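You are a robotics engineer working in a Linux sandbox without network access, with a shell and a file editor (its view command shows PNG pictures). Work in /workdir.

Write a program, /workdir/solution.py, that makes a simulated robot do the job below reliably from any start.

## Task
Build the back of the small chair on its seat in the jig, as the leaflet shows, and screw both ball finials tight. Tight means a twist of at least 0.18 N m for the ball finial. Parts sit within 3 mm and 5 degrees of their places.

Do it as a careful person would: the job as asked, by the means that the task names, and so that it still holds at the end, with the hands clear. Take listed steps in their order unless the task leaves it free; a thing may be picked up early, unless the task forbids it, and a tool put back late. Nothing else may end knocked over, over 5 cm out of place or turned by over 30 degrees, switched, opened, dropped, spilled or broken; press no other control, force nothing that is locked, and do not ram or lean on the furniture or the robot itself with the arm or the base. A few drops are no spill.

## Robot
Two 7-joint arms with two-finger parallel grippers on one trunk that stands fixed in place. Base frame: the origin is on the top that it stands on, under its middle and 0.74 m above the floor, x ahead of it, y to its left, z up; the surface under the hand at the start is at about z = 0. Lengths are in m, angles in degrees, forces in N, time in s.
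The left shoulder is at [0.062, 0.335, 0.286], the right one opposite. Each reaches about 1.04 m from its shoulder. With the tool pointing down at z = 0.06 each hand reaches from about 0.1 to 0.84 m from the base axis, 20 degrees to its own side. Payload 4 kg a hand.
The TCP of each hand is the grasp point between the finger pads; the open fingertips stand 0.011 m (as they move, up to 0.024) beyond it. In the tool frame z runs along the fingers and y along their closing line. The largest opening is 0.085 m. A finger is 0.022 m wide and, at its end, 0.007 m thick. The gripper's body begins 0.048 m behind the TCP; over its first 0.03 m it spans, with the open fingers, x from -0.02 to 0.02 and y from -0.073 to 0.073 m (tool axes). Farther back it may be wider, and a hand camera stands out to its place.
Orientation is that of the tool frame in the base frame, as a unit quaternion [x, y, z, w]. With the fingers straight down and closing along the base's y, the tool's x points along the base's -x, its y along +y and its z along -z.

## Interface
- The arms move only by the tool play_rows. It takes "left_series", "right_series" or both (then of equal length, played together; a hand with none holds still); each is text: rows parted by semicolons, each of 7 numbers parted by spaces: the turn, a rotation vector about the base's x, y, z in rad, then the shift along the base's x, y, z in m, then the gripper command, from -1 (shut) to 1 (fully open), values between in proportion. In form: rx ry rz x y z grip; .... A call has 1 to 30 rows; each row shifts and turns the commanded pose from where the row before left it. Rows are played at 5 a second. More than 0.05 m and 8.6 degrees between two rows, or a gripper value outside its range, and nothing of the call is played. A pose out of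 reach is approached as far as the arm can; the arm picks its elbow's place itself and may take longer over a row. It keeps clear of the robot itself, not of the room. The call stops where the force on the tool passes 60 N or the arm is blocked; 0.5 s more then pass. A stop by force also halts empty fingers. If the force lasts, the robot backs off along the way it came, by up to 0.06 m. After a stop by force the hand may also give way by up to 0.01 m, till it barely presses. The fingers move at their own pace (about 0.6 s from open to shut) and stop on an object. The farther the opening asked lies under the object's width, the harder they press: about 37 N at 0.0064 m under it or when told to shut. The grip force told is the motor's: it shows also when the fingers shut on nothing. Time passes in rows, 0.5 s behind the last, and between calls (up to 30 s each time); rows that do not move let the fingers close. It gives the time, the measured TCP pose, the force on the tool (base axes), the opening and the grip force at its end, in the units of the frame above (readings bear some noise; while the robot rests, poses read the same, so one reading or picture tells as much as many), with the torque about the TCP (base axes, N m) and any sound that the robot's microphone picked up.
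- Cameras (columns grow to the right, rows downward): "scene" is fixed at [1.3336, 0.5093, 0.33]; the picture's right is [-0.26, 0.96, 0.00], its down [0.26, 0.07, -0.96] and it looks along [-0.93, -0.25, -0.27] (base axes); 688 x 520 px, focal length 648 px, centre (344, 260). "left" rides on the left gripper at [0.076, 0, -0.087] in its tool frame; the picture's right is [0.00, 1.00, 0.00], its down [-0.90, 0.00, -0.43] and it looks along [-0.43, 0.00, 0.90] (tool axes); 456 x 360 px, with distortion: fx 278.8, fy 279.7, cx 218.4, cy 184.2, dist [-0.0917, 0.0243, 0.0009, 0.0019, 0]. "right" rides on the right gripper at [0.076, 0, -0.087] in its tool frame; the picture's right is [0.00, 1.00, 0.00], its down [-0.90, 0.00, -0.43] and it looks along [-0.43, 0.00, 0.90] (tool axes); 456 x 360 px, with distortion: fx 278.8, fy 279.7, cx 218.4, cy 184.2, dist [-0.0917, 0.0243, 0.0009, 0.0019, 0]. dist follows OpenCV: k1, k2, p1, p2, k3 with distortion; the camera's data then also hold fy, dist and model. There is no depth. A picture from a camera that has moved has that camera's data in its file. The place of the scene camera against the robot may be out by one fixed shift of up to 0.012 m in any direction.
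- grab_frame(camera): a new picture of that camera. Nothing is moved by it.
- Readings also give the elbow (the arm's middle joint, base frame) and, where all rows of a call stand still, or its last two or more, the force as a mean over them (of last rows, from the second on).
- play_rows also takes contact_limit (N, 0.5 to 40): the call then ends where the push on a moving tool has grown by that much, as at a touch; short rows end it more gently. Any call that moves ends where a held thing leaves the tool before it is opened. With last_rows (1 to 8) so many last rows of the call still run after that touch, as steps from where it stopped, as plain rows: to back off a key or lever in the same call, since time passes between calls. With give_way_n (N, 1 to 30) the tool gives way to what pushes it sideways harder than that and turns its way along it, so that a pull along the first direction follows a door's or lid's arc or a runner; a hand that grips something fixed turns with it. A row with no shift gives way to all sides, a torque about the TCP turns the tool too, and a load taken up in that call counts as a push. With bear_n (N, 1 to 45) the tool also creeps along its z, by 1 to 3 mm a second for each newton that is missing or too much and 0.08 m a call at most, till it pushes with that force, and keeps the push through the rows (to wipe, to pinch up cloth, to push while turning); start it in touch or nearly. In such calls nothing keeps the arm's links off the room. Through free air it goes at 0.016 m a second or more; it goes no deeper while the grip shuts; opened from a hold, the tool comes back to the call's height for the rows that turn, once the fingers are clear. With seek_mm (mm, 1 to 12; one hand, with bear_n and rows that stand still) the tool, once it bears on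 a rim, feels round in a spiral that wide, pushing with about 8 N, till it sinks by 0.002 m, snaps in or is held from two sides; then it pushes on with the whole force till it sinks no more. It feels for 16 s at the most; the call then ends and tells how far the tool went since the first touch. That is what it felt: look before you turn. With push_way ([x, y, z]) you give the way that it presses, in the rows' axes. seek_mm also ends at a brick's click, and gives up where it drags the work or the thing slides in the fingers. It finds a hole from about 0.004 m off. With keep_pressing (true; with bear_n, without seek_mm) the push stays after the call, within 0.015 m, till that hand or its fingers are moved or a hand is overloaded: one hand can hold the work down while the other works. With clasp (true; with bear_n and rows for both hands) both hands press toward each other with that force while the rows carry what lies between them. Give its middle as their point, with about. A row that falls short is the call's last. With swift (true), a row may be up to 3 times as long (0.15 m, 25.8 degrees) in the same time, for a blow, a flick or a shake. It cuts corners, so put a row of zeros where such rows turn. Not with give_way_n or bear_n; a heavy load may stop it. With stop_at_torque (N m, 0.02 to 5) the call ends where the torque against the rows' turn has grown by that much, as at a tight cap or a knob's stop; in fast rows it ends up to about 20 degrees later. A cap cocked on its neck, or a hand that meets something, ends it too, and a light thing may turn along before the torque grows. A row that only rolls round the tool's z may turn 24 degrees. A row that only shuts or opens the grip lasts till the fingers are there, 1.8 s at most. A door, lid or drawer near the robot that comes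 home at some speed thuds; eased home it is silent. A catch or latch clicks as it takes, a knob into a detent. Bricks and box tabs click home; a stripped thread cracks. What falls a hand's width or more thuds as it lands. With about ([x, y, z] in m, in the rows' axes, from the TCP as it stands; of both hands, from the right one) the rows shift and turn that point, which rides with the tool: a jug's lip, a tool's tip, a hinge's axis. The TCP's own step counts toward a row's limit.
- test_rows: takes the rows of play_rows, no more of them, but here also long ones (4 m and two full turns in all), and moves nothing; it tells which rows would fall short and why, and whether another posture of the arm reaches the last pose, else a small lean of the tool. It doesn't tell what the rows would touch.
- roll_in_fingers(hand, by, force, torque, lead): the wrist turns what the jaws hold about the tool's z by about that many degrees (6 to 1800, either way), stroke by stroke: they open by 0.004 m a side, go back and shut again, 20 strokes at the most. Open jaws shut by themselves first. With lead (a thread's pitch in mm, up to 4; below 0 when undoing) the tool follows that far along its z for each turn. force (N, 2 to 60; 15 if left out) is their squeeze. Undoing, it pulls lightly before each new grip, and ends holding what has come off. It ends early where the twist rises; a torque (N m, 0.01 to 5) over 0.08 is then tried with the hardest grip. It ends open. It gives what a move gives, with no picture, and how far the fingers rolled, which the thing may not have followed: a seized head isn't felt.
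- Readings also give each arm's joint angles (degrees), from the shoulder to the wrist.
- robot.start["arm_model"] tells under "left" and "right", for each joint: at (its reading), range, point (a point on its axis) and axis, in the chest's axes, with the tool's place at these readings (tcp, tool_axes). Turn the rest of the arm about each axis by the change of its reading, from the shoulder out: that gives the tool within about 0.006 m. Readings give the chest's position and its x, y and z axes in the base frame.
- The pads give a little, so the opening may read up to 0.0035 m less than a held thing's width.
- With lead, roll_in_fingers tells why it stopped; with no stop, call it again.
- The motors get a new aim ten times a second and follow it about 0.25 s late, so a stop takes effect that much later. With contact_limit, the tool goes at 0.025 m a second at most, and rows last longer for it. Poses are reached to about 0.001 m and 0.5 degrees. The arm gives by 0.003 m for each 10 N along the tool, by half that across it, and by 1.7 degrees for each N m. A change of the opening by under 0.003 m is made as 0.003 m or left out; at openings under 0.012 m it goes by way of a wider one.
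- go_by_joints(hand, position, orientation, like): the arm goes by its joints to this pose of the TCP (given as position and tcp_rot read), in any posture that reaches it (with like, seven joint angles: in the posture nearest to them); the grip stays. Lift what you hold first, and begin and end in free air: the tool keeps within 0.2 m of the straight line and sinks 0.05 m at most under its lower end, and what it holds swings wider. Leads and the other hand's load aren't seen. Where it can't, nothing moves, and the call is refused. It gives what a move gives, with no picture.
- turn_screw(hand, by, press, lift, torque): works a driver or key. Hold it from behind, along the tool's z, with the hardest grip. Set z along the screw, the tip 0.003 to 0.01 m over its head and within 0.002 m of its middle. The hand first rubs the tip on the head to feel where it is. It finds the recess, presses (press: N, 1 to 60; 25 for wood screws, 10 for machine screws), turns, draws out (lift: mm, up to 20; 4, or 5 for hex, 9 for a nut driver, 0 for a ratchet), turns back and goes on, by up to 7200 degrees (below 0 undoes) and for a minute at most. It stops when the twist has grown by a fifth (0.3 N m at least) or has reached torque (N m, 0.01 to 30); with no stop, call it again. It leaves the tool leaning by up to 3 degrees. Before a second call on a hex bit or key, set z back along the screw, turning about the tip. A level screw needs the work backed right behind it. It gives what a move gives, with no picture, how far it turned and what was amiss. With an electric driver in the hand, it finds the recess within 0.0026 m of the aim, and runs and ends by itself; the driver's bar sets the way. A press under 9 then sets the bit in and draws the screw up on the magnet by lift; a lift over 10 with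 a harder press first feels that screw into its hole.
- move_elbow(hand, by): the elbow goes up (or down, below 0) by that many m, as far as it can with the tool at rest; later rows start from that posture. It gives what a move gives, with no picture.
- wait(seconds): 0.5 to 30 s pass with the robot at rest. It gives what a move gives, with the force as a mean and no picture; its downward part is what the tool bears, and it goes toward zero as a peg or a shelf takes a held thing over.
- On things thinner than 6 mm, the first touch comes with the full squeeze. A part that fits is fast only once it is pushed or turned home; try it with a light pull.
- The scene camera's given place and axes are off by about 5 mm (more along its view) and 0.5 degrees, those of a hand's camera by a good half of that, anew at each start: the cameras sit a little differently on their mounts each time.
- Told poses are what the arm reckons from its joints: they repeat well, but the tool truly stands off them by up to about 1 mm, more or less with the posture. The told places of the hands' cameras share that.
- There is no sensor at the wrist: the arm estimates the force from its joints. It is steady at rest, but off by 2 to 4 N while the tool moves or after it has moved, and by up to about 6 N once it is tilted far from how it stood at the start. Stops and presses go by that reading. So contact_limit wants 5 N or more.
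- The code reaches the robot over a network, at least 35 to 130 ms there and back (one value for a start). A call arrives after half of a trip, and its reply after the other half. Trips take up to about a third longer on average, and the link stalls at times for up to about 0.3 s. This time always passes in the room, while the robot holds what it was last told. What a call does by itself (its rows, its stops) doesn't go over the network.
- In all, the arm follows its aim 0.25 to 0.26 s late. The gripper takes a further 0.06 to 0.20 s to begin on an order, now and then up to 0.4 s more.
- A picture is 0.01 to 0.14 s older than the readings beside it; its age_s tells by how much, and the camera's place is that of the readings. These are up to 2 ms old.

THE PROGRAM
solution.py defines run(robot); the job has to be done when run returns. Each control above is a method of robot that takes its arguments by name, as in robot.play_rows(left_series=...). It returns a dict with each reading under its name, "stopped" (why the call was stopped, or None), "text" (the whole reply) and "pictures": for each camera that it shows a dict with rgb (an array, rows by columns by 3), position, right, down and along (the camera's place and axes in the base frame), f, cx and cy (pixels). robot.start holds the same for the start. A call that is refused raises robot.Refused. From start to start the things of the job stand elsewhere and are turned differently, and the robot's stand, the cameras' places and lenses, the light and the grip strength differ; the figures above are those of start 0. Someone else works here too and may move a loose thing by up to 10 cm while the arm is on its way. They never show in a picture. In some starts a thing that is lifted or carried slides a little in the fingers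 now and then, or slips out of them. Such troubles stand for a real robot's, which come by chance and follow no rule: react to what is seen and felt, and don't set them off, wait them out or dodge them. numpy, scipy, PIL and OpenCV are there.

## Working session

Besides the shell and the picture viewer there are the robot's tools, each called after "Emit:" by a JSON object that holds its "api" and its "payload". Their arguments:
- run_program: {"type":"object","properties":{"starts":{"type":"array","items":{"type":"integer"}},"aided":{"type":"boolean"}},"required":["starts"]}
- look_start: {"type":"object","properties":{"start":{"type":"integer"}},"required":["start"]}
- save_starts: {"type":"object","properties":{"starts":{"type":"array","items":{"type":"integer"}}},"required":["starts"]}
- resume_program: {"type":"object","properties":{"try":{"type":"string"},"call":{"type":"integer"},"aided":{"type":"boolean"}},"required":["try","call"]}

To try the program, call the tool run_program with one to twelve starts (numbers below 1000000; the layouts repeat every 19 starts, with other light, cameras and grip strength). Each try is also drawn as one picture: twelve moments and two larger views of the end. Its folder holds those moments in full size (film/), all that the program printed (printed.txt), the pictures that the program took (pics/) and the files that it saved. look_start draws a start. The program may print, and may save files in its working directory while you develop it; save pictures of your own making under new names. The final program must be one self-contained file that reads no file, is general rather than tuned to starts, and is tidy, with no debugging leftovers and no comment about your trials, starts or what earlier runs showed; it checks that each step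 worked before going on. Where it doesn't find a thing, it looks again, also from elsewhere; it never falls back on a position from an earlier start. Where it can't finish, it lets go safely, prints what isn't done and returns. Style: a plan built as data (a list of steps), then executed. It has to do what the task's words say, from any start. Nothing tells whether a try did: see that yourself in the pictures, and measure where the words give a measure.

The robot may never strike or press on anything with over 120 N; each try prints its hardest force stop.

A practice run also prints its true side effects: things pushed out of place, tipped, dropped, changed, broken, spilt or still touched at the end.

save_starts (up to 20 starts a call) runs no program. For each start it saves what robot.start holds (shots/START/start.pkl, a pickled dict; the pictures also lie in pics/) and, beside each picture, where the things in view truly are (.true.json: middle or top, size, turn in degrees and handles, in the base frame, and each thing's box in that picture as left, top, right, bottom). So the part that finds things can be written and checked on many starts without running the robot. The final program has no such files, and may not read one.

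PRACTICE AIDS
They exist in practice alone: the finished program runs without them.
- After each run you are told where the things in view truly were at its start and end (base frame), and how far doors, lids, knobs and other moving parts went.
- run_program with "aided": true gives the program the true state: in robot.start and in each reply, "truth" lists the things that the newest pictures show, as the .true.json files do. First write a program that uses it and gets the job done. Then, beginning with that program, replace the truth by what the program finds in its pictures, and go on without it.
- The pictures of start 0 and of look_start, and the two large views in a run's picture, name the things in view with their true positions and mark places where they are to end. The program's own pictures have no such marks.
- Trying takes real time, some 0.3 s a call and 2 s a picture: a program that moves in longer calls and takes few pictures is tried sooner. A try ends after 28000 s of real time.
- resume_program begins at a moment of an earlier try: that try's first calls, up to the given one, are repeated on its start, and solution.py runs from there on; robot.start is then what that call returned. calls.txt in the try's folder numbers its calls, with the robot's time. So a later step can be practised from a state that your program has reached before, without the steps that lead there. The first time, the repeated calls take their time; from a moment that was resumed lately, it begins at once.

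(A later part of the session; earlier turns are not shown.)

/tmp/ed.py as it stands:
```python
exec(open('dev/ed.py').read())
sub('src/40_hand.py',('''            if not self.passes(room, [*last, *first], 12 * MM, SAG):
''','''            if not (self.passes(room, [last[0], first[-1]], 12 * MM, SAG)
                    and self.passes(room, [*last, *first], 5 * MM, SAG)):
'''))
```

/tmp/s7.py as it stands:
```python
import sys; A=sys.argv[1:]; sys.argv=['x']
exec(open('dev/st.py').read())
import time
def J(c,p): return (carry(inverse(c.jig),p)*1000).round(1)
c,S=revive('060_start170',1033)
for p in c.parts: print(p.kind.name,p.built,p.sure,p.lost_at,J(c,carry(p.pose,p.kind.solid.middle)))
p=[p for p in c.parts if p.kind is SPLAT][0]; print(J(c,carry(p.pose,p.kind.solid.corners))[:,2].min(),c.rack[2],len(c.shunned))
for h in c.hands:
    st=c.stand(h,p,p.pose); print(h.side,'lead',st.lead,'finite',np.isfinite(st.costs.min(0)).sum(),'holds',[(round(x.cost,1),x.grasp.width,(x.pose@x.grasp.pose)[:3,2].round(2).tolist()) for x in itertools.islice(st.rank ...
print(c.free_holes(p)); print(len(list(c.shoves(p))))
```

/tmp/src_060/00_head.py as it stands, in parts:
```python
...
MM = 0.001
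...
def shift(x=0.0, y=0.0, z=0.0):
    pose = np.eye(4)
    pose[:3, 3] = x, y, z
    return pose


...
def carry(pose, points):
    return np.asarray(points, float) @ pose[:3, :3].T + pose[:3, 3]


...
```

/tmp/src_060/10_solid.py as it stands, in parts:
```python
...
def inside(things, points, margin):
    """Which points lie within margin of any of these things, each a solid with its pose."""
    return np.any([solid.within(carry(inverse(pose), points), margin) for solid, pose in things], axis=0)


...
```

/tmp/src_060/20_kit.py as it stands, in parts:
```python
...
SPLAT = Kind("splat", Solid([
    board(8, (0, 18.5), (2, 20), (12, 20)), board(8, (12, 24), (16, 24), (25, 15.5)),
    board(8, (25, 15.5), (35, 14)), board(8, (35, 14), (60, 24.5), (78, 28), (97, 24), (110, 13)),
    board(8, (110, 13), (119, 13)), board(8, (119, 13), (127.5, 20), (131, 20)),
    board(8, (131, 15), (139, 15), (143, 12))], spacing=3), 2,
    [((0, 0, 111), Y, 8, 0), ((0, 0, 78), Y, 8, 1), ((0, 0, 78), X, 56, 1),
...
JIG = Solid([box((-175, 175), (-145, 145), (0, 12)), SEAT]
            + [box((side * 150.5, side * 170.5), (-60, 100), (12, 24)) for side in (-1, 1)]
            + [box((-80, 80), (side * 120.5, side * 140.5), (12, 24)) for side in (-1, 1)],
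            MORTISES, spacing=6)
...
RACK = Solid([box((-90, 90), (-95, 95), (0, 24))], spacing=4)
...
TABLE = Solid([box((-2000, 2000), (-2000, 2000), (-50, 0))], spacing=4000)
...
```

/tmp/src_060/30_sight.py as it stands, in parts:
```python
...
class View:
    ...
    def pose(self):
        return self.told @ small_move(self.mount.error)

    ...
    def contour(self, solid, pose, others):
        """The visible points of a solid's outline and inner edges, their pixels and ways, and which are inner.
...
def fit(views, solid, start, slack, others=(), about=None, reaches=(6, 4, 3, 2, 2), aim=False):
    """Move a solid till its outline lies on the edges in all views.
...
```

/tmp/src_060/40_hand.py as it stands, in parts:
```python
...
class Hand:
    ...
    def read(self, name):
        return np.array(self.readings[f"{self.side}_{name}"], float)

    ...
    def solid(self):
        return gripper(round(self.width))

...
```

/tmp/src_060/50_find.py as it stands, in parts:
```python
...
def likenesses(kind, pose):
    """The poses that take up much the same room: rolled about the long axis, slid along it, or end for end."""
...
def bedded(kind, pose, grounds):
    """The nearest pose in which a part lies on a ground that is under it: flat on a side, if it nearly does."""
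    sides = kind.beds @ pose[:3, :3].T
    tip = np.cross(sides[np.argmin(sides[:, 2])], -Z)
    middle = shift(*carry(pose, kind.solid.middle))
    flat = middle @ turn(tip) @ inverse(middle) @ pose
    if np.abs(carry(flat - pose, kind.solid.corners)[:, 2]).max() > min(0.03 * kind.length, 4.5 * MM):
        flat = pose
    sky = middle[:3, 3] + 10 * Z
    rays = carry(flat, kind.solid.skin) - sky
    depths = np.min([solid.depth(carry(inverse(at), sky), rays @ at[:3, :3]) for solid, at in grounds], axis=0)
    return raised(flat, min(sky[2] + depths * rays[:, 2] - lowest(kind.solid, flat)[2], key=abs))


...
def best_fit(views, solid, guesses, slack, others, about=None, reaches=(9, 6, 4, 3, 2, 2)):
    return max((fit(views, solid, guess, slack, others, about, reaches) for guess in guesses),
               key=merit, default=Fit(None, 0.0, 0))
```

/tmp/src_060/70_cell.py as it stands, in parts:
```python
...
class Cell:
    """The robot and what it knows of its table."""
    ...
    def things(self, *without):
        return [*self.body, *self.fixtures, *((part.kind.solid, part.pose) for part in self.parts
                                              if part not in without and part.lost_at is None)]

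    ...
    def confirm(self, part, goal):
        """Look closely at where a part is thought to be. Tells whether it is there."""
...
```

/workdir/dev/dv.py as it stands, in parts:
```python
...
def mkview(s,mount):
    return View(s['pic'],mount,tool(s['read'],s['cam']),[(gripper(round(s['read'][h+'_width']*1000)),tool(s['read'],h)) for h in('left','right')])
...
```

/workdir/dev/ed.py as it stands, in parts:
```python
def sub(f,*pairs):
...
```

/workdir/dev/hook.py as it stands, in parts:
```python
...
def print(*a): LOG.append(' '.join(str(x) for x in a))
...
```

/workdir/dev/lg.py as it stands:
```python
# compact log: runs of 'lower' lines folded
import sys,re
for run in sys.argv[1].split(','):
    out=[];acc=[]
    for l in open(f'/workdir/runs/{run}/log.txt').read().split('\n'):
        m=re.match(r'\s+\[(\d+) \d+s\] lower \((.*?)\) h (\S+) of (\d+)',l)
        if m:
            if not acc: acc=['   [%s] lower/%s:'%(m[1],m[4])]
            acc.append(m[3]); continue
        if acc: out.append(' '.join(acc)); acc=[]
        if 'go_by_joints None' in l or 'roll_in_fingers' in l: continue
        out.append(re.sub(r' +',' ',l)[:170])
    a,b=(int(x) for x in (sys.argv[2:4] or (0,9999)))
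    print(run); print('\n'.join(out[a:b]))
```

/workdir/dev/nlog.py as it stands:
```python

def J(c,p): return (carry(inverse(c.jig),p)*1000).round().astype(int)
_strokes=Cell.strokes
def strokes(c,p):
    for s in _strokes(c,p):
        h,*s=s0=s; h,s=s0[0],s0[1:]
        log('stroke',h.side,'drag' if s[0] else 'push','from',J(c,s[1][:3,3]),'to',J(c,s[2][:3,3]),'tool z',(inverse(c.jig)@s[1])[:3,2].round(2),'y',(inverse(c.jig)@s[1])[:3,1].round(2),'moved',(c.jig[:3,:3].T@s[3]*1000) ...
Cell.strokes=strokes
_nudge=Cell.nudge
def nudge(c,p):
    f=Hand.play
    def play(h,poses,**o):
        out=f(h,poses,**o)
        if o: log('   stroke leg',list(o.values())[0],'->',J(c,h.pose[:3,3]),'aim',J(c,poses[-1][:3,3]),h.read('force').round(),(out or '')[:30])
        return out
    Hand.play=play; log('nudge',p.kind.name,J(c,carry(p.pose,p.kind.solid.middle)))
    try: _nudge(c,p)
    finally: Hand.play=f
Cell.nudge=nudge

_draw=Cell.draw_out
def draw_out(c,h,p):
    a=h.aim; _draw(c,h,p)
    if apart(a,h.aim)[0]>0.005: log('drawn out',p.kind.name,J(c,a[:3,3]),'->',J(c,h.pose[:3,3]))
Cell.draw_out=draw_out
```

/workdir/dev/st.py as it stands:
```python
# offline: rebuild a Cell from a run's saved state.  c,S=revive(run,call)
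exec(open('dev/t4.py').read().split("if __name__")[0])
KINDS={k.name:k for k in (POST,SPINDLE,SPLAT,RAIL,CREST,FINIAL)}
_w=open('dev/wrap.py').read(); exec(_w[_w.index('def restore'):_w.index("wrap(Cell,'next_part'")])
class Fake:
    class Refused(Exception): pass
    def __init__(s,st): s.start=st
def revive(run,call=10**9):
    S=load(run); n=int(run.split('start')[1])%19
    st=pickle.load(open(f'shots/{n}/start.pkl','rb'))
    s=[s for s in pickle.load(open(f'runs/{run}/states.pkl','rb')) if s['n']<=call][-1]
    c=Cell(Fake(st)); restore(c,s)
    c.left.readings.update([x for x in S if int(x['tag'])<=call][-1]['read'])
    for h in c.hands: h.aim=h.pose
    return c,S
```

```bash
cd /workdir; cat dev/hook.py | cut -c1-260; python3 dev/lg.py 060_start170 | grep -v move_elbow | sed -n 1,48p | cut -c1-200
```

```text
# ---- dev hooks
import pickle, time
np.set_printoptions(precision=2, suppress=True, linewidth=220)
SHOTS=[]; LOG=[]; say=print
def print(*a): LOG.append(' '.join(str(x) for x in a))
class Spy:
    def __init__(s,robot):
        s.robot=robot; s.start=robot.start; s.Refused=robot.Refused; s.last=dict(robot.start); s.n=0; s.truth=robot.start.get('truth'); s.text=''
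    def __getattr__(s,name):
        def f(**k):
            s.n+=1
            out=getattr(s.robot,name)(**k); s.text=out['text']
            if name=='grab_frame':
                s.last.update(out)
                pic=dict(out['pictures'][k['camera']]); pic['png']=cv2.imencode('.png',np.asarray(pic.pop('rgb'),np.uint8))[1]
                SHOTS.append(dict(pic=pic,cam=k['camera'],tag=str(s.n),truth=out.get('truth'),read={a:b for a,b in s.last.items() if a not in('pictures','text','truth','arm_model')}))
            elif name=='test_rows':
                if 'every row' not in out['text']: print('   [%d] test_rows:'%s.n,out['text'][:160].replace('\n',' | '))
            else:
                s.last.update(out)
                if name not in('play_rows','wait'): print('   [%d] %s'%(s.n,name),out['stopped'],out['text'].split('chest axes')[-1].split('\n',1)[-1][:200].replace('\n',' | ') if name!='go_by_joints' else '')
                elif out['stopped'] and 'contact_limit' not in k: print('   [%d] STOP'%s.n,out['stopped'][:200])
            if out.get('truth'): s.truth=out['truth']
            return out
        return f
def save_shots():
    pickle.dump(SHOTS,open('shots.pkl','wb')); open('log.txt','w').write('\n'.join(LOG)+'\n')
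    say(' | '.join(l[:90] for l in LOG if l[:1]!=' ' and not l.startswith(('done','stopped')))[-600:])
060_start170
 [64 87s] search lower rail [('0.81', 2134)]
 [64 87s] search crest rail [('0.79', 1625)]
 [64 87s] search finial [('0.80', 295), ('0.81', 172)]
 [64 87s] search finial [('0.81', 172)]
 [79 138s] jig [432.3 133.6 0. ] yaw 45.08 rack [-314.8 25. -0. ] 45.01 lost []
 [79 138s] left [-0.7 -2.3 4.6] [ 0.04 0.54 -0.13] cast 0.02
 [79 138s] right [-2.2 3.8 1.7] [0.18 0.19 0.15] cast 0.00
done: find the jig and the parts
 [87 154s] picked post tilt 45 cost 5.0 open 33 width 24.1
DROP post lane row 6 at [-164 92 89] -> [([-153, 96, 110], 22)]
 [92 166s] follow failed 24 goal [0.47 0.3 0.13] [-0.5 -0.5 -0.71] miss [-201.4 -206.9 7.5] 0.2 q [ 5. 44. -34. 129. -45. 30. -36.] [ -7. 37. -26. 120. -30. 53. -39.] min
first post: the left hand did not arrive: out of reach
   [101] lower/18: 53.3
 [107] STOP stopped in row 2 (left hand): it sank and bears again, or is held from two sides; the commanded pose is now the measured one
   [107] lower/18: 10.6
 [115] STOP stopped in row 2 (left hand): it sank and bears again, or is held from two sides; the commanded pose is now the measured one
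   [115] lower/18: 5.6 21.8
 [127] STOP stopped in row 2 (left hand): it sank and bears again, or is held from two sides; the commanded pose is now the measured one
   [127] lower/18: 13.5
 [135] STOP stopped in row 2 (left hand): it sank and bears again, or is held from two sides; the commanded pose is now the measured one
   [135] lower/18: 17.4
 [163 282s] search post [('0.83', 701), ('0.82', 702), ('0.82', 702)]
 [174 322s] confirm post True q0.83 n525 err[ 0.2 -0.7 1.3] tilt55/55
FOUND post [-275 88 73] up [-0.81 -0.02 0.58]
 [183 338s] picked post tilt 10 cost 2.2 open 46 width 24.1
 [192 352s] watch q0.67 n211 seen [-1. 1. -1.4] 0.5 err[ 0.1 -0.5 1.3] tilt1/0
   [196] lower/18: 19.1
 [201] STOP stopped in row 2 (left hand): it sank and bears again, or is held from two sides; the commanded pose is now the measured one
   [201] lower/18: 0.3
 [206 379s] inspect q0.64 n194 off [ 0.3 -2.6 0.2] err[-0. -0.9 -3.1] tilt0/0
done: first post
 [217 396s] picked post tilt 45 cost 5.1 open 33 width 24.1
DROP post lane row 4 at [-312 91 120] -> [([-329, 89, 141], 0)]
 [222 407s] follow failed 19 goal [0.26 0.1 0.13] [ 0.5 0.5 -0.71] miss [-129. -135.9 37.3] 0.2 q [ 89. 56. -23. 81. 37. 91. 11.] [ 85. 46. -24. 86. 35. 95. 15.] min ease
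second post: the left hand did not arrive: out of reach
 [224 409s] follow failed 5 goal [ 0.11 -0.06 0.12] [ 0.5 0.5 -0.71] miss [ 2.4 4.7 39.1] 4.3 q [ 85. 46. -24. 86. 35. 95. 15.] [ 90. 52. -23. 79. 36. 100. 13.] min ease 
 [246 435s] search post [('0.88', 764), ('0.88', 765), ('0.88', 765)]
 [263 487s] confirm post True q0.83 n561 err[0.7 0.3 0.9] tilt100/101
FOUND post [-459 85 25] up [-0.98 0.08 -0.18]
 [271 500s] picked post tilt 55 cost 4.5 open 46 width 24.1
 [282 526s] watch q0.66 n250 seen [0.2 0.2 0.1] 0.0 err[-0.3 -0.1 -0.7] tilt0/0
   [286] lower/18: 17.5
 [290] STOP stopped in row 2 (left hand): it sank and bears again, or is held from two sides; the commanded pose is now the measured one
   [290] lower/18: 0.2
 [295 550s] inspect q0.70 n268 off [ 1.2 -0.3 0.1] err[-0. 0.1 -0.8] tilt0/0
done: second post
 [311 573s] confirm lower rail True q0.82 n961 err[ 0.2 -0. 0. ] tilt0/0
```

```bash
cd /workdir; python3 - <<'EOF'
exec(open('dev/ed.py').read())
sub('src/50_find.py',('''    """The nearest pose in which a part lies on a ground that is under it: flat on a side, if it nearly does."""
''','''    """The nearest pose in which a part lies on a ground that is under it.

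    That is flat on a side if it nearly lies so, or if it seems to cut into the ground.
    """
'''),
("""    if np.abs(carry(flat - pose, kind.solid.corners)[:, 2]).max() > min(0.03 * kind.length, 4.5 * MM):
        flat = pose
""","""    tipped = np.abs(carry(flat - pose, kind.solid.corners)[:, 2]).max() > min(0.03 * kind.length, 4.5 * MM)
    if tipped and not inside(grounds, carry(pose, kind.solid.corners), -2 * MM).any():
        flat = pose
"""))
EOF
cat > /tmp/s8.py <<'EOF'
exec(open('/tmp/s7.py').read().split('for h in c.hands')[0])
V=[mkview(s,c.left.mount) for s in S if 1021<int(s['tag'])<=1032]; print(len(V))
Cell.look_round=lambda *a:V
print(c.confirm(p,shift()),J(c,carry(p.pose,p.kind.solid.corners))[:,2].min())
exec('for h in c.hands'+open('/tmp/s7.py').read().split('for h in c.hands')[1])
EOF
OMP_NUM_THREADS=1 python3 /tmp/s8.py | tail -9; dev/mk.sh dev/nlog.py
```

```text
3
True 20.0
left lead 0.004 finite 1080 holds []
right lead 0.004 finite 632 holds []
[array([[ 0.71, -0.71, -0.  ,  0.24],
       [ 0.71,  0.71,  0.  , -0.12],
       [ 0.  , -0.  ,  1.  ,  0.01],
       [ 0.  ,  0.  ,  0.  ,  1.  ]])]
0
built
```

Emit:
{"api": "run_program", "payload": {"starts": [173,174,181,182], "aided": true}}

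```text
start 173: the program ran to its end; ended at 1348 s after 680 calls; force stops 0; side effects: none; picture: runs/061_start173/film.png
truly, at the start (base frame, m): chair post middle [0.12, -0.05, 0.123], turned 45.0 degrees; chair post middle [0.17, 0.0, 0.123], turned 45.0 degrees; lower back rail middle [0.609, 0.279, 0.01], turned 137.0 degrees; turned spindle middle [0.144, -0.117, 0.084], turned 45.0 degrees; turned spindle middle [0.175, -0.086, 0.084], turned 45.0 degrees; turned spindle middle [0.206, -0.055, 0.084], turned 45.0 degrees; turned spindle middle [0.238, -0.024, 0.084], turned 45.0 degrees; vase splat middle [0.24, -0.12, 0.084], turned 45.0 degrees; arched crest rail middle [0.63, 0.374, 0.023], turned -38.0 degrees; ball finial middle [0.719, 0.418, 0.013], turned 37.0 degrees; ball finial middle [0.664, 0.483, 0.013], turned -148.0 degrees; leaflet middle [0.414, 0.607, 0.133], turned 55.0 degrees; small chair seat middle [0.431, 0.134, 0.025], turned 45.0 degrees
truly, at the end (base frame, m): chair post middle [0.276, 0.113, 0.136], turned 43.0 degrees; chair post middle [0.453, 0.29, 0.136], turned 43.0 degrees; lower back rail middle [0.365, 0.202, 0.081], turned -135.0 degrees; turned spindle middle [0.303, 0.139, 0.151], turned 45.0 degrees; turned spindle middle [0.328, 0.165, 0.151], turned 47.0 degrees; turned spindle middle [0.402, 0.238, 0.151], turned 45.0 degrees; turned spindle middle [0.427, 0.264, 0.151], turned 45.0 degrees; vase splat middle [0.365, 0.201, 0.151], turned 45.0 degrees; arched crest rail middle [0.365, 0.201, 0.235], turned 45.0 degrees; ball finial middle [0.276, 0.114, 0.261], turned -49.0 degrees; ball finial middle [0.453, 0.29, 0.261], turned 132.0 degrees; small chair seat middle [0.432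, 0.134, 0.025], turned 45.0 degrees

start 174: the program ran to its end; ended at 1723 s after 759 calls; force stops 0; side effects: none; picture: runs/061_start174/film.png
truly, at the start (base frame, m): chair post middle [0.12, -0.049, 0.123], turned 45.0 degrees; chair post middle [0.17, 0.0, 0.123], turned 45.0 degrees; lower back rail middle [0.601, 0.3, 0.01], turned 132.0 degrees; turned spindle middle [0.144, -0.117, 0.084], turned 45.0 degrees; turned spindle middle [0.175, -0.086, 0.084], turned 45.0 degrees; turned spindle middle [0.206, -0.055, 0.084], turned 45.0 degrees; turned spindle middle [0.238, -0.024, 0.084], turned 45.0 degrees; vase splat middle [0.24, -0.12, 0.084], turned 45.0 degrees; arched crest rail middle [0.664, 0.336, 0.023], turned 139.0 degrees; ball finial middle [0.64, 0.457, 0.013], turned 57.0 degrees; ball finial middle [0.829, 0.41, 0.013], turned -98.0 degrees; leaflet middle [0.39, 0.497, 0.133], turned 48.0 degrees; small chair seat middle [0.431, 0.134, 0.025], turned 45.0 degrees
truly, at the end (base frame, m): chair post middle [0.276, 0.113, 0.136], turned 43.0 degrees; chair post middle [0.453, 0.29, 0.136], turned 44.0 degrees; lower back rail middle [0.365, 0.202, 0.081], turned 45.0 degrees; turned spindle middle [0.302, 0.14, 0.151], turned 172.0 degrees; turned spindle middle [0.328, 0.165, 0.151], turned 45.0 degrees; turned spindle middle [0.401, 0.239, 0.151], turned 60.0 degrees; turned spindle middle [0.427, 0.264, 0.151], turned 75.0 degrees; vase splat middle [0.365, 0.202, 0.151], turned 45.0 degrees; arched crest rail middle [0.364, 0.202, 0.235], turned -135.0 degrees; ball finial middle [0.453, 0.29, 0.261], turned 24.0 degrees; ball finial middle [0.276, 0.114, 0.261], turned -30.0 degrees;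 small chair seat middle [0.431, 0.134, 0.025], turned 45.0 degrees
fourth spindle: the spindle slipped out of the fingers | fourth spindle: the spindle slipped out of the fingers | second finial: the finial is not tight

start 181: the program ran to its end; ended at 1232 s after 603 calls; force stops 0; side effects: none; picture: runs/061_start181/film.png
truly, at the start (base frame, m): chair post middle [0.049, -0.12, 0.123], turned 45.0 degrees; chair post middle [0.099, -0.071, 0.123], turned 45.0 degrees; lower back rail middle [0.525, 0.217, 0.01], turned 137.0 degrees; turned spindle middle [0.073, -0.188, 0.084], turned 45.0 degrees; turned spindle middle [0.105, -0.157, 0.084], turned 45.0 degrees; turned spindle middle [0.136, -0.126, 0.084], turned 45.0 degrees; turned spindle middle [0.167, -0.095, 0.084], turned 45.0 degrees; vase splat middle [0.17, -0.191, 0.084], turned 45.0 degrees; arched crest rail middle [0.565, 0.277, 0.023], turned 142.0 degrees; ball finial middle [0.545, 0.404, 0.013], turned 65.0 degrees; ball finial middle [0.615, 0.438, 0.013], turned -121.0 degrees; leaflet middle [0.352, 0.52, 0.133], turned 29.0 degrees; small chair seat middle [0.361, 0.064, 0.025], turned 45.0 degrees
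truly, at the end (base frame, m): chair post middle [0.205, 0.042, 0.136], turned 43.0 degrees; chair post middle [0.382, 0.219, 0.136], turned 43.0 degrees; lower back rail middle [0.294, 0.131, 0.081], turned -135.0 degrees; turned spindle middle [0.231, 0.068, 0.151], turned 72.0 degrees; turned spindle middle [0.257, 0.094, 0.151], turned 35.0 degrees; turned spindle middle [0.33, 0.167, 0.151], turned 30.0 degrees; turned spindle middle [0.356, 0.193, 0.151], turned 15.0 degrees; vase splat middle [0.294, 0.131, 0.151], turned 45.0 degrees; arched crest rail middle [0.294, 0.131, 0.235], turned -135.0 degrees; ball finial middle [0.382, 0.219, 0.261], turned 9.0 degrees; ball finial middle [0.205, 0.042, 0.261], turned 4.0 degrees; small chair seat middle [0.361, 0.064, 0.025], turned 45.0 degrees
second finial: the finial is no longer where it was

start 182: the program ran to its end; ended at 1595 s after 824 calls; force stops 0; side effects: none; picture: runs/061_start182/film.png
truly, at the start (base frame, m): chair post middle [0.12, -0.05, 0.123], turned 45.0 degrees; chair post middle [0.17, 0.0, 0.123], turned 45.0 degrees; lower back rail middle [0.583, 0.304, 0.01], turned 130.0 degrees; turned spindle middle [0.144, -0.117, 0.084], turned 45.0 degrees; turned spindle middle [0.175, -0.086, 0.084], turned 45.0 degrees; turned spindle middle [0.206, -0.055, 0.084], turned 45.0 degrees; turned spindle middle [0.238, -0.024, 0.084], turned 45.0 degrees; vase splat middle [0.24, -0.12, 0.084], turned 45.0 degrees; arched crest rail middle [0.644, 0.36, 0.023], turned 135.0 degrees; ball finial middle [0.737, 0.349, 0.013], turned 124.0 degrees; ball finial middle [0.43, 0.356, 0.013], turned -52.0 degrees; leaflet middle [0.371, 0.561, 0.133], turned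 55.0 degrees; small chair seat middle [0.431, 0.134, 0.025], turned 45.0 degrees
truly, at the end (base frame, m): chair post middle [0.276, 0.113, 0.136], turned 43.0 degrees; chair post middle [0.452, 0.29, 0.136], turned 43.0 degrees; lower back rail middle [0.365, 0.202, 0.081], turned 45.0 degrees; turned spindle middle [0.302, 0.139, 0.151], turned 29.0 degrees; turned spindle middle [0.328, 0.165, 0.151], turned 60.0 degrees; turned spindle middle [0.401, 0.238, 0.151], turned 151.0 degrees; turned spindle middle [0.427, 0.264, 0.151], turned 30.0 degrees; vase splat middle [0.365, 0.201, 0.151], turned 45.0 degrees; arched crest rail middle [0.364, 0.201, 0.235], turned 45.0 degrees; ball finial middle [0.276, 0.113, 0.261], turned 86.0 degrees; ball finial middle [0.452, 0.29, 0.261], turned -27.0 degrees; small chair seat middle [0.431, 0.134, 0.025], turned 45.0 degrees
lower rail: the lower rail slipped out of the fingers | second spindle: the spindle slipped out of the fingers | splat: the splat slipped out of the fingers
```

```bash
cd /workdir; cat > /tmp/s8.py <<'EOF'
exec(open('/tmp/s7.py').read().split('for h in c.hands')[0])
V=[mkview(s,c.left.mount) for s in S if 1021<int(s['tag'])<=1032]; print(len(V))
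print([t for t in [s for s in S if int(s['tag'])==1032][0]['truth'] if 'splat' in t['name']])
kind,solid,part=SPLAT,SPLAT.solid,p
found = best_fit(V, solid, likenesses(kind, part.pose), [6] * 3 + [10] * 3, c.things(part)); print(found.quality,found.count,found.pose[2,:3],J(c,carry(found.pose,solid.middle)))
G=[(TABLE, shift()), (JIG, c.jig), (RACK, c.rack)]
print(J(c,carry(found.pose,solid.corners))[:,2].min(), inside(G, carry(found.pose, kind.solid.corners), -2 * MM).any())
flat=bedded(kind,found.pose,G); print(flat[2,:3],J(c,carry(flat,solid.middle)))
lying = fit(V, solid, flat, (2, 2, 0, 0, 0, 3), c.things(part), shift(*carry(flat, solid.middle))); print(lying.quality,lying.count)
ims=[]
for v in V:
    im=cv2.resize(v.rgb[...,::-1].astype(np.uint8),None,fx=2,fy=2,interpolation=cv2.INTER_CUBIC)
    for P,col in ((found.pose,(0,0,255)),(lying.pose,(0,255,0))):
        for q in v.contour(solid,P,[])[1]: cv2.circle(im,tuple(np.round(q*2+.5).astype(int)),1,col,-1)
    ims.append(im[:520,200:800])
cv2.imwrite('/tmp/m.png',np.hstack(ims))
EOF
OMP_NUM_THREADS=1 python3 /tmp/s8.py | tail -7; for r in 174 181; do python3 dev/lg.py 061_start$r | grep -v move_elbow | grep -B12 -A8 "not tight\|no longer" | cut -c1-200; done; grep -n "roll_in" runs/061_start174/log.txt | cut -c1-330
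```

```text
19.6 [ 0. -0.  1.  0.] 2
3
[{'name': 'vase splat', 'centre': [0.235, -0.112, 0.028], 'size': [0.056, 0.008, 0.143], 'yaw': 117.0, 'tilt': 90, 'foot_top_z': [0.024, 0.032]}]
0.6932580634096186 405 [-0.13 -0.99 -0.01] [-313.3  -33.5   27.7]
20.0 True
[-0. -1. -0.] [-313.3  -33.5   28. ]
0.46965024170480935 423
 [619 961s] inspect q0.64 n162 off [0.6 5.9 0. ] err[ 0.8 -1.2 -0.4] tilt0/0
 [632] STOP stopped in row 9 (left hand): the torque grew by the amount asked; the commanded pose is now the measured one
 [632 1239s] screw True q7 82 w 26.1
 [637 1243s] inspect q0.70 n152 off [0.4 0.1 0.2] err[ 0.3 -0.3 -0.2] tilt0/0
done: first finial
 [663 1280s] confirm finial True q0.82 n253 err[-0.4 -0.1 -0.5] tilt83/81
 [674 1293s] picked finial tilt 21 cost 0.7 open 49 width 26.4
 [683 1310s] watch q0.84 n92 seen [0. 0.1 0.5] 0.4 err[ 0.2 -0.5 -0.6] tilt2/0
   [688] lower/4: 3.9 0.0
 [697 1330s] inspect q0.54 n163 off [0.8 6. 0.1] err[-0.1 -0.3 -0.3] tilt0/0
 [709 1584s] screw False q7 175 w 26.4
 [715 1588s] inspect q0.66 n118 off [ 1. -0.9 0.1] err[-0. 0.1 -1.2] tilt0/0
second finial: the finial is not tight
 [734] STOP stopped in row 2 (left hand): the torque grew by the amount asked; the commanded pose is now the measured one
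 [734 1686s] screw True q7 -37 w 26.1
 [739 1690s] inspect q0.73 n152 off [ 1.4 -0.2 0.1] err[ 0.2 -0.4 -0.5] tilt0/0
done: second finial
done: look the back over
 [759 1723s] end; cpu 102

 [365 560s] inspect q0.87 n317 off [ 0.2 -0.8 0.2] err[ 0.5 0.4 -0.3] tilt0/0
done: crest rail
 [379 576s] confirm finial True q0.90 n235 err[-0.3 1.1 -0.5] tilt83/81
 [388 587s] picked finial tilt 36 cost 2.2 open 49 width 26.4
 [398 602s] watch q0.70 n106 seen [ 0.2 -0.3 -1.1] 0.1 err[0.4 0.5 0.3] tilt2/0
   [402] lower/4: 4.0 -0.3
 [410 619s] inspect q0.79 n123 off [0.4 6.1 0. ] err[-0.6 0.3 -0.2] tilt0/0
 [421] STOP stopped in row 3 (left hand): the torque grew by the amount asked; the commanded pose is now the measured one
 [421 814s] screw True q7 27 w 26.0
 [427 819s] inspect q0.77 n152 off [ 0.5 -0.2 0.1] err[-0.1 -0.4 -0.5] tilt0/0
done: first finial
 [448 851s] confirm finial True q0.91 n247 err[-0.5 0.4 -0.5] tilt83/81
second finial: the finial is no longer where it was
 [473 880s] confirm finial False q0.07 n233 err[88.5 -4.6 -0.5] tilt83/81
 [500 928s] search finial [('0.87', 331)]
 [512 941s] confirm finial True q0.84 n241 err[-0.2 0.3 -0.5] tilt83/81
 [521 951s] picked finial tilt 25 cost 6.0 open 49 width 26.0
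 [535 974s] watch q0.80 n79 seen [ 0.1 0.1 -0.2] 0.8 err[-0.1 0.6 0.7] tilt2/0
   [540] lower/4: 4.4 4.1 4.2 3.8 -0.1
 [564 1009s] inspect q0.73 n130 off [0.4 6.4 0. ] err[0.1 0.4 0. ] tilt0/0
 [577] STOP stopped in row 2 (left hand): the torque grew by the amount asked; the commanded pose is now the measured one
95:   [627] roll_in_fingers None fingers rolled: 990.0 | strokes: 6
96:   [628] roll_in_fingers None fingers rolled: 720.0 | strokes: 5
97:   [629] roll_in_fingers None fingers rolled: 720.0 | strokes: 5
98:   [630] roll_in_fingers it turns too hard, or the strokes slip, at about 0.27 N m fingers rolled: 563.0 | strokes: 6 | stopped: it turns too hard, or the strokes slip, at about 0.27 N m
110:   [704] roll_in_fingers None fingers rolled: 1030.0 | strokes: 6
111:   [705] roll_in_fingers None fingers rolled: 730.0 | strokes: 5
112:   [706] roll_in_fingers None fingers rolled: 720.0 | strokes: 5
113:   [707] roll_in_fingers it turns too hard, or the strokes slip, at about 0.26 N m fingers rolled: 330.0 | strokes: 4 | stopped: it turns too hard, or the strokes slip, at about 0.26 N m
120:   [732] roll_in_fingers the twist at the wrist rose to the torque asked for fingers rolled: 654.0 | strokes: 6 | stopped: the twist at the wrist rose to the torque asked for
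```

View /tmp/m.png

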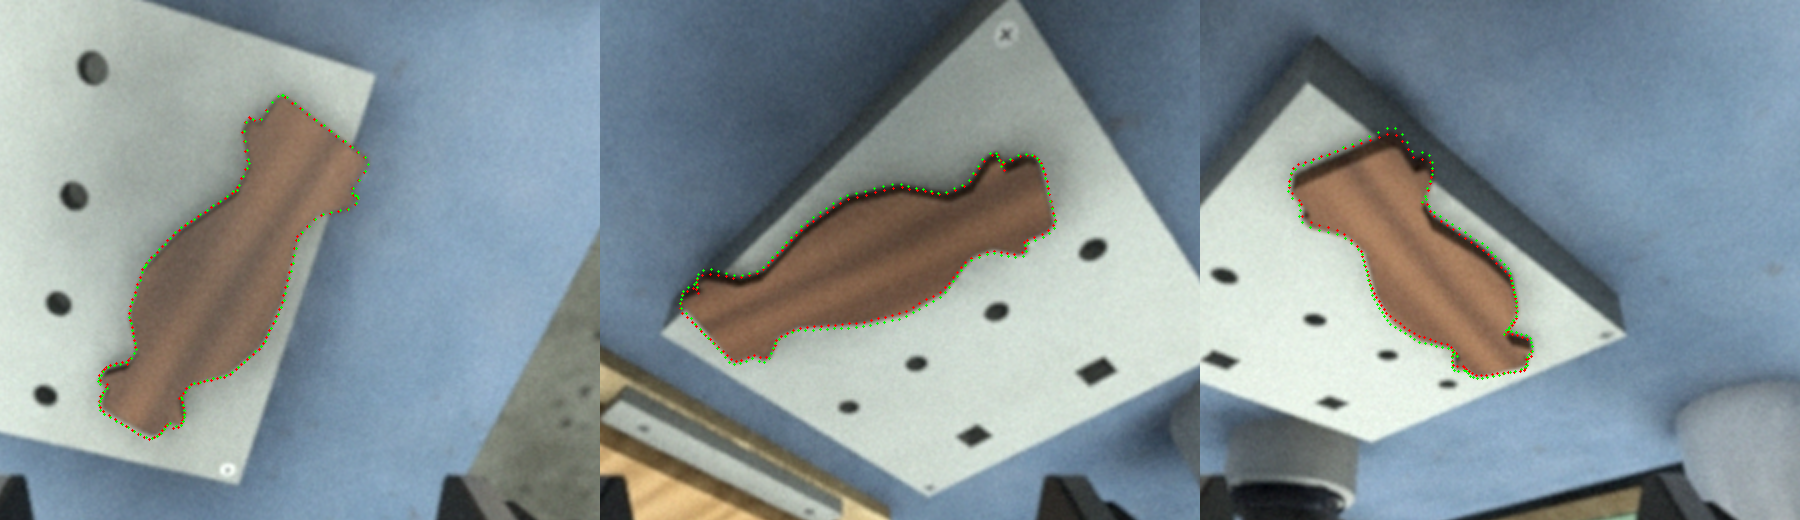

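```bash
cd /workdir; ls; wc -l src/*; grep -n "def confirm" -A45 src/50_find.py
```

```text
__pycache__
bench
bench_x
cbench
dev
pics
runs
shots
solution.py
src
start0
  119 src/00_head.py
  113 src/10_solid.py
  134 src/20_kit.py
  194 src/30_sight.py
  292 src/40_hand.py
  184 src/50_find.py
  158 src/60_grasp.py
  702 src/70_cell.py
   45 src/80_plan.py
 1941 total
```

```bash
cd /workdir; cat /tmp/s8.py; echo ------; cat /tmp/s7.py; echo -----; cat dev/ed.py; cat dev/mk.sh
```

```text
exec(open('/tmp/s7.py').read().split('for h in c.hands')[0])
V=[mkview(s,c.left.mount) for s in S if 1021<int(s['tag'])<=1032]; print(len(V))
print([t for t in [s for s in S if int(s['tag'])==1032][0]['truth'] if 'splat' in t['name']])
kind,solid,part=SPLAT,SPLAT.solid,p
found = best_fit(V, solid, likenesses(kind, part.pose), [6] * 3 + [10] * 3, c.things(part)); print(found.quality,found.count,found.pose[2,:3],J(c,carry(found.pose,solid.middle)))
G=[(TABLE, shift()), (JIG, c.jig), (RACK, c.rack)]
print(J(c,carry(found.pose,solid.corners))[:,2].min(), inside(G, carry(found.pose, kind.solid.corners), -2 * MM).any())
flat=bedded(kind,found.pose,G); print(flat[2,:3],J(c,carry(flat,solid.middle)))
lying = fit(V, solid, flat, (2, 2, 0, 0, 0, 3), c.things(part), shift(*carry(flat, solid.middle))); print(lying.quality,lying.count)
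ims=[]
for v in V:
    im=cv2.resize(v.rgb[...,::-1].astype(np.uint8),None,fx=2,fy=2,interpolation=cv2.INTER_CUBIC)
    for P,col in ((found.pose,(0,0,255)),(lying.pose,(0,255,0))):
        for q in v.contour(solid,P,[])[1]: cv2.circle(im,tuple(np.round(q*2+.5).astype(int)),1,col,-1)
    ims.append(im[:520,200:800])
cv2.imwrite('/tmp/m.png',np.hstack(ims))
------
import sys; A=sys.argv[1:]; sys.argv=['x']
exec(open('dev/st.py').read())
import time
def J(c,p): return (carry(inverse(c.jig),p)*1000).round(1)
c,S=revive('060_start170',1033)
for p in c.parts: print(p.kind.name,p.built,p.sure,p.lost_at,J(c,carry(p.pose,p.kind.solid.middle)))
p=[p for p in c.parts if p.kind is SPLAT][0]; print(J(c,carry(p.pose,p.kind.solid.corners))[:,2].min(),c.rack[2],len(c.shunned))
for h in c.hands:
    st=c.stand(h,p,p.pose); print(h.side,'lead',st.lead,'finite',np.isfinite(st.costs.min(0)).sum(),'holds',[(round(x.cost,1),x.grasp.width,(x.pose@x.grasp.pose)[:3,2].round(2).tolist()) for x in itertools.islice(st.ranked(),3)])
print(c.free_holes(p)); print(len(list(c.shoves(p))))
-----
def sub(f,*pairs):
    f='/workdir/'+f; s=open(f).read()
    for a,b in pairs:
        if isinstance(a,tuple):
            i=s.index(a[0]); j=s.index(a[1],i) if a[1] else len(s); s=s[:i]+b+s[j:]
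        else:
            assert s.count(a)==1,(f,a,s.count(a)); s=s.replace(a,b)
    open(f,'w').write(s)
#!/bin/sh
cd /workdir; cat src/*.py dev/hook.py dev/wrap.py "$@" > solution.py; python3 -m py_compile solution.py && echo built
```

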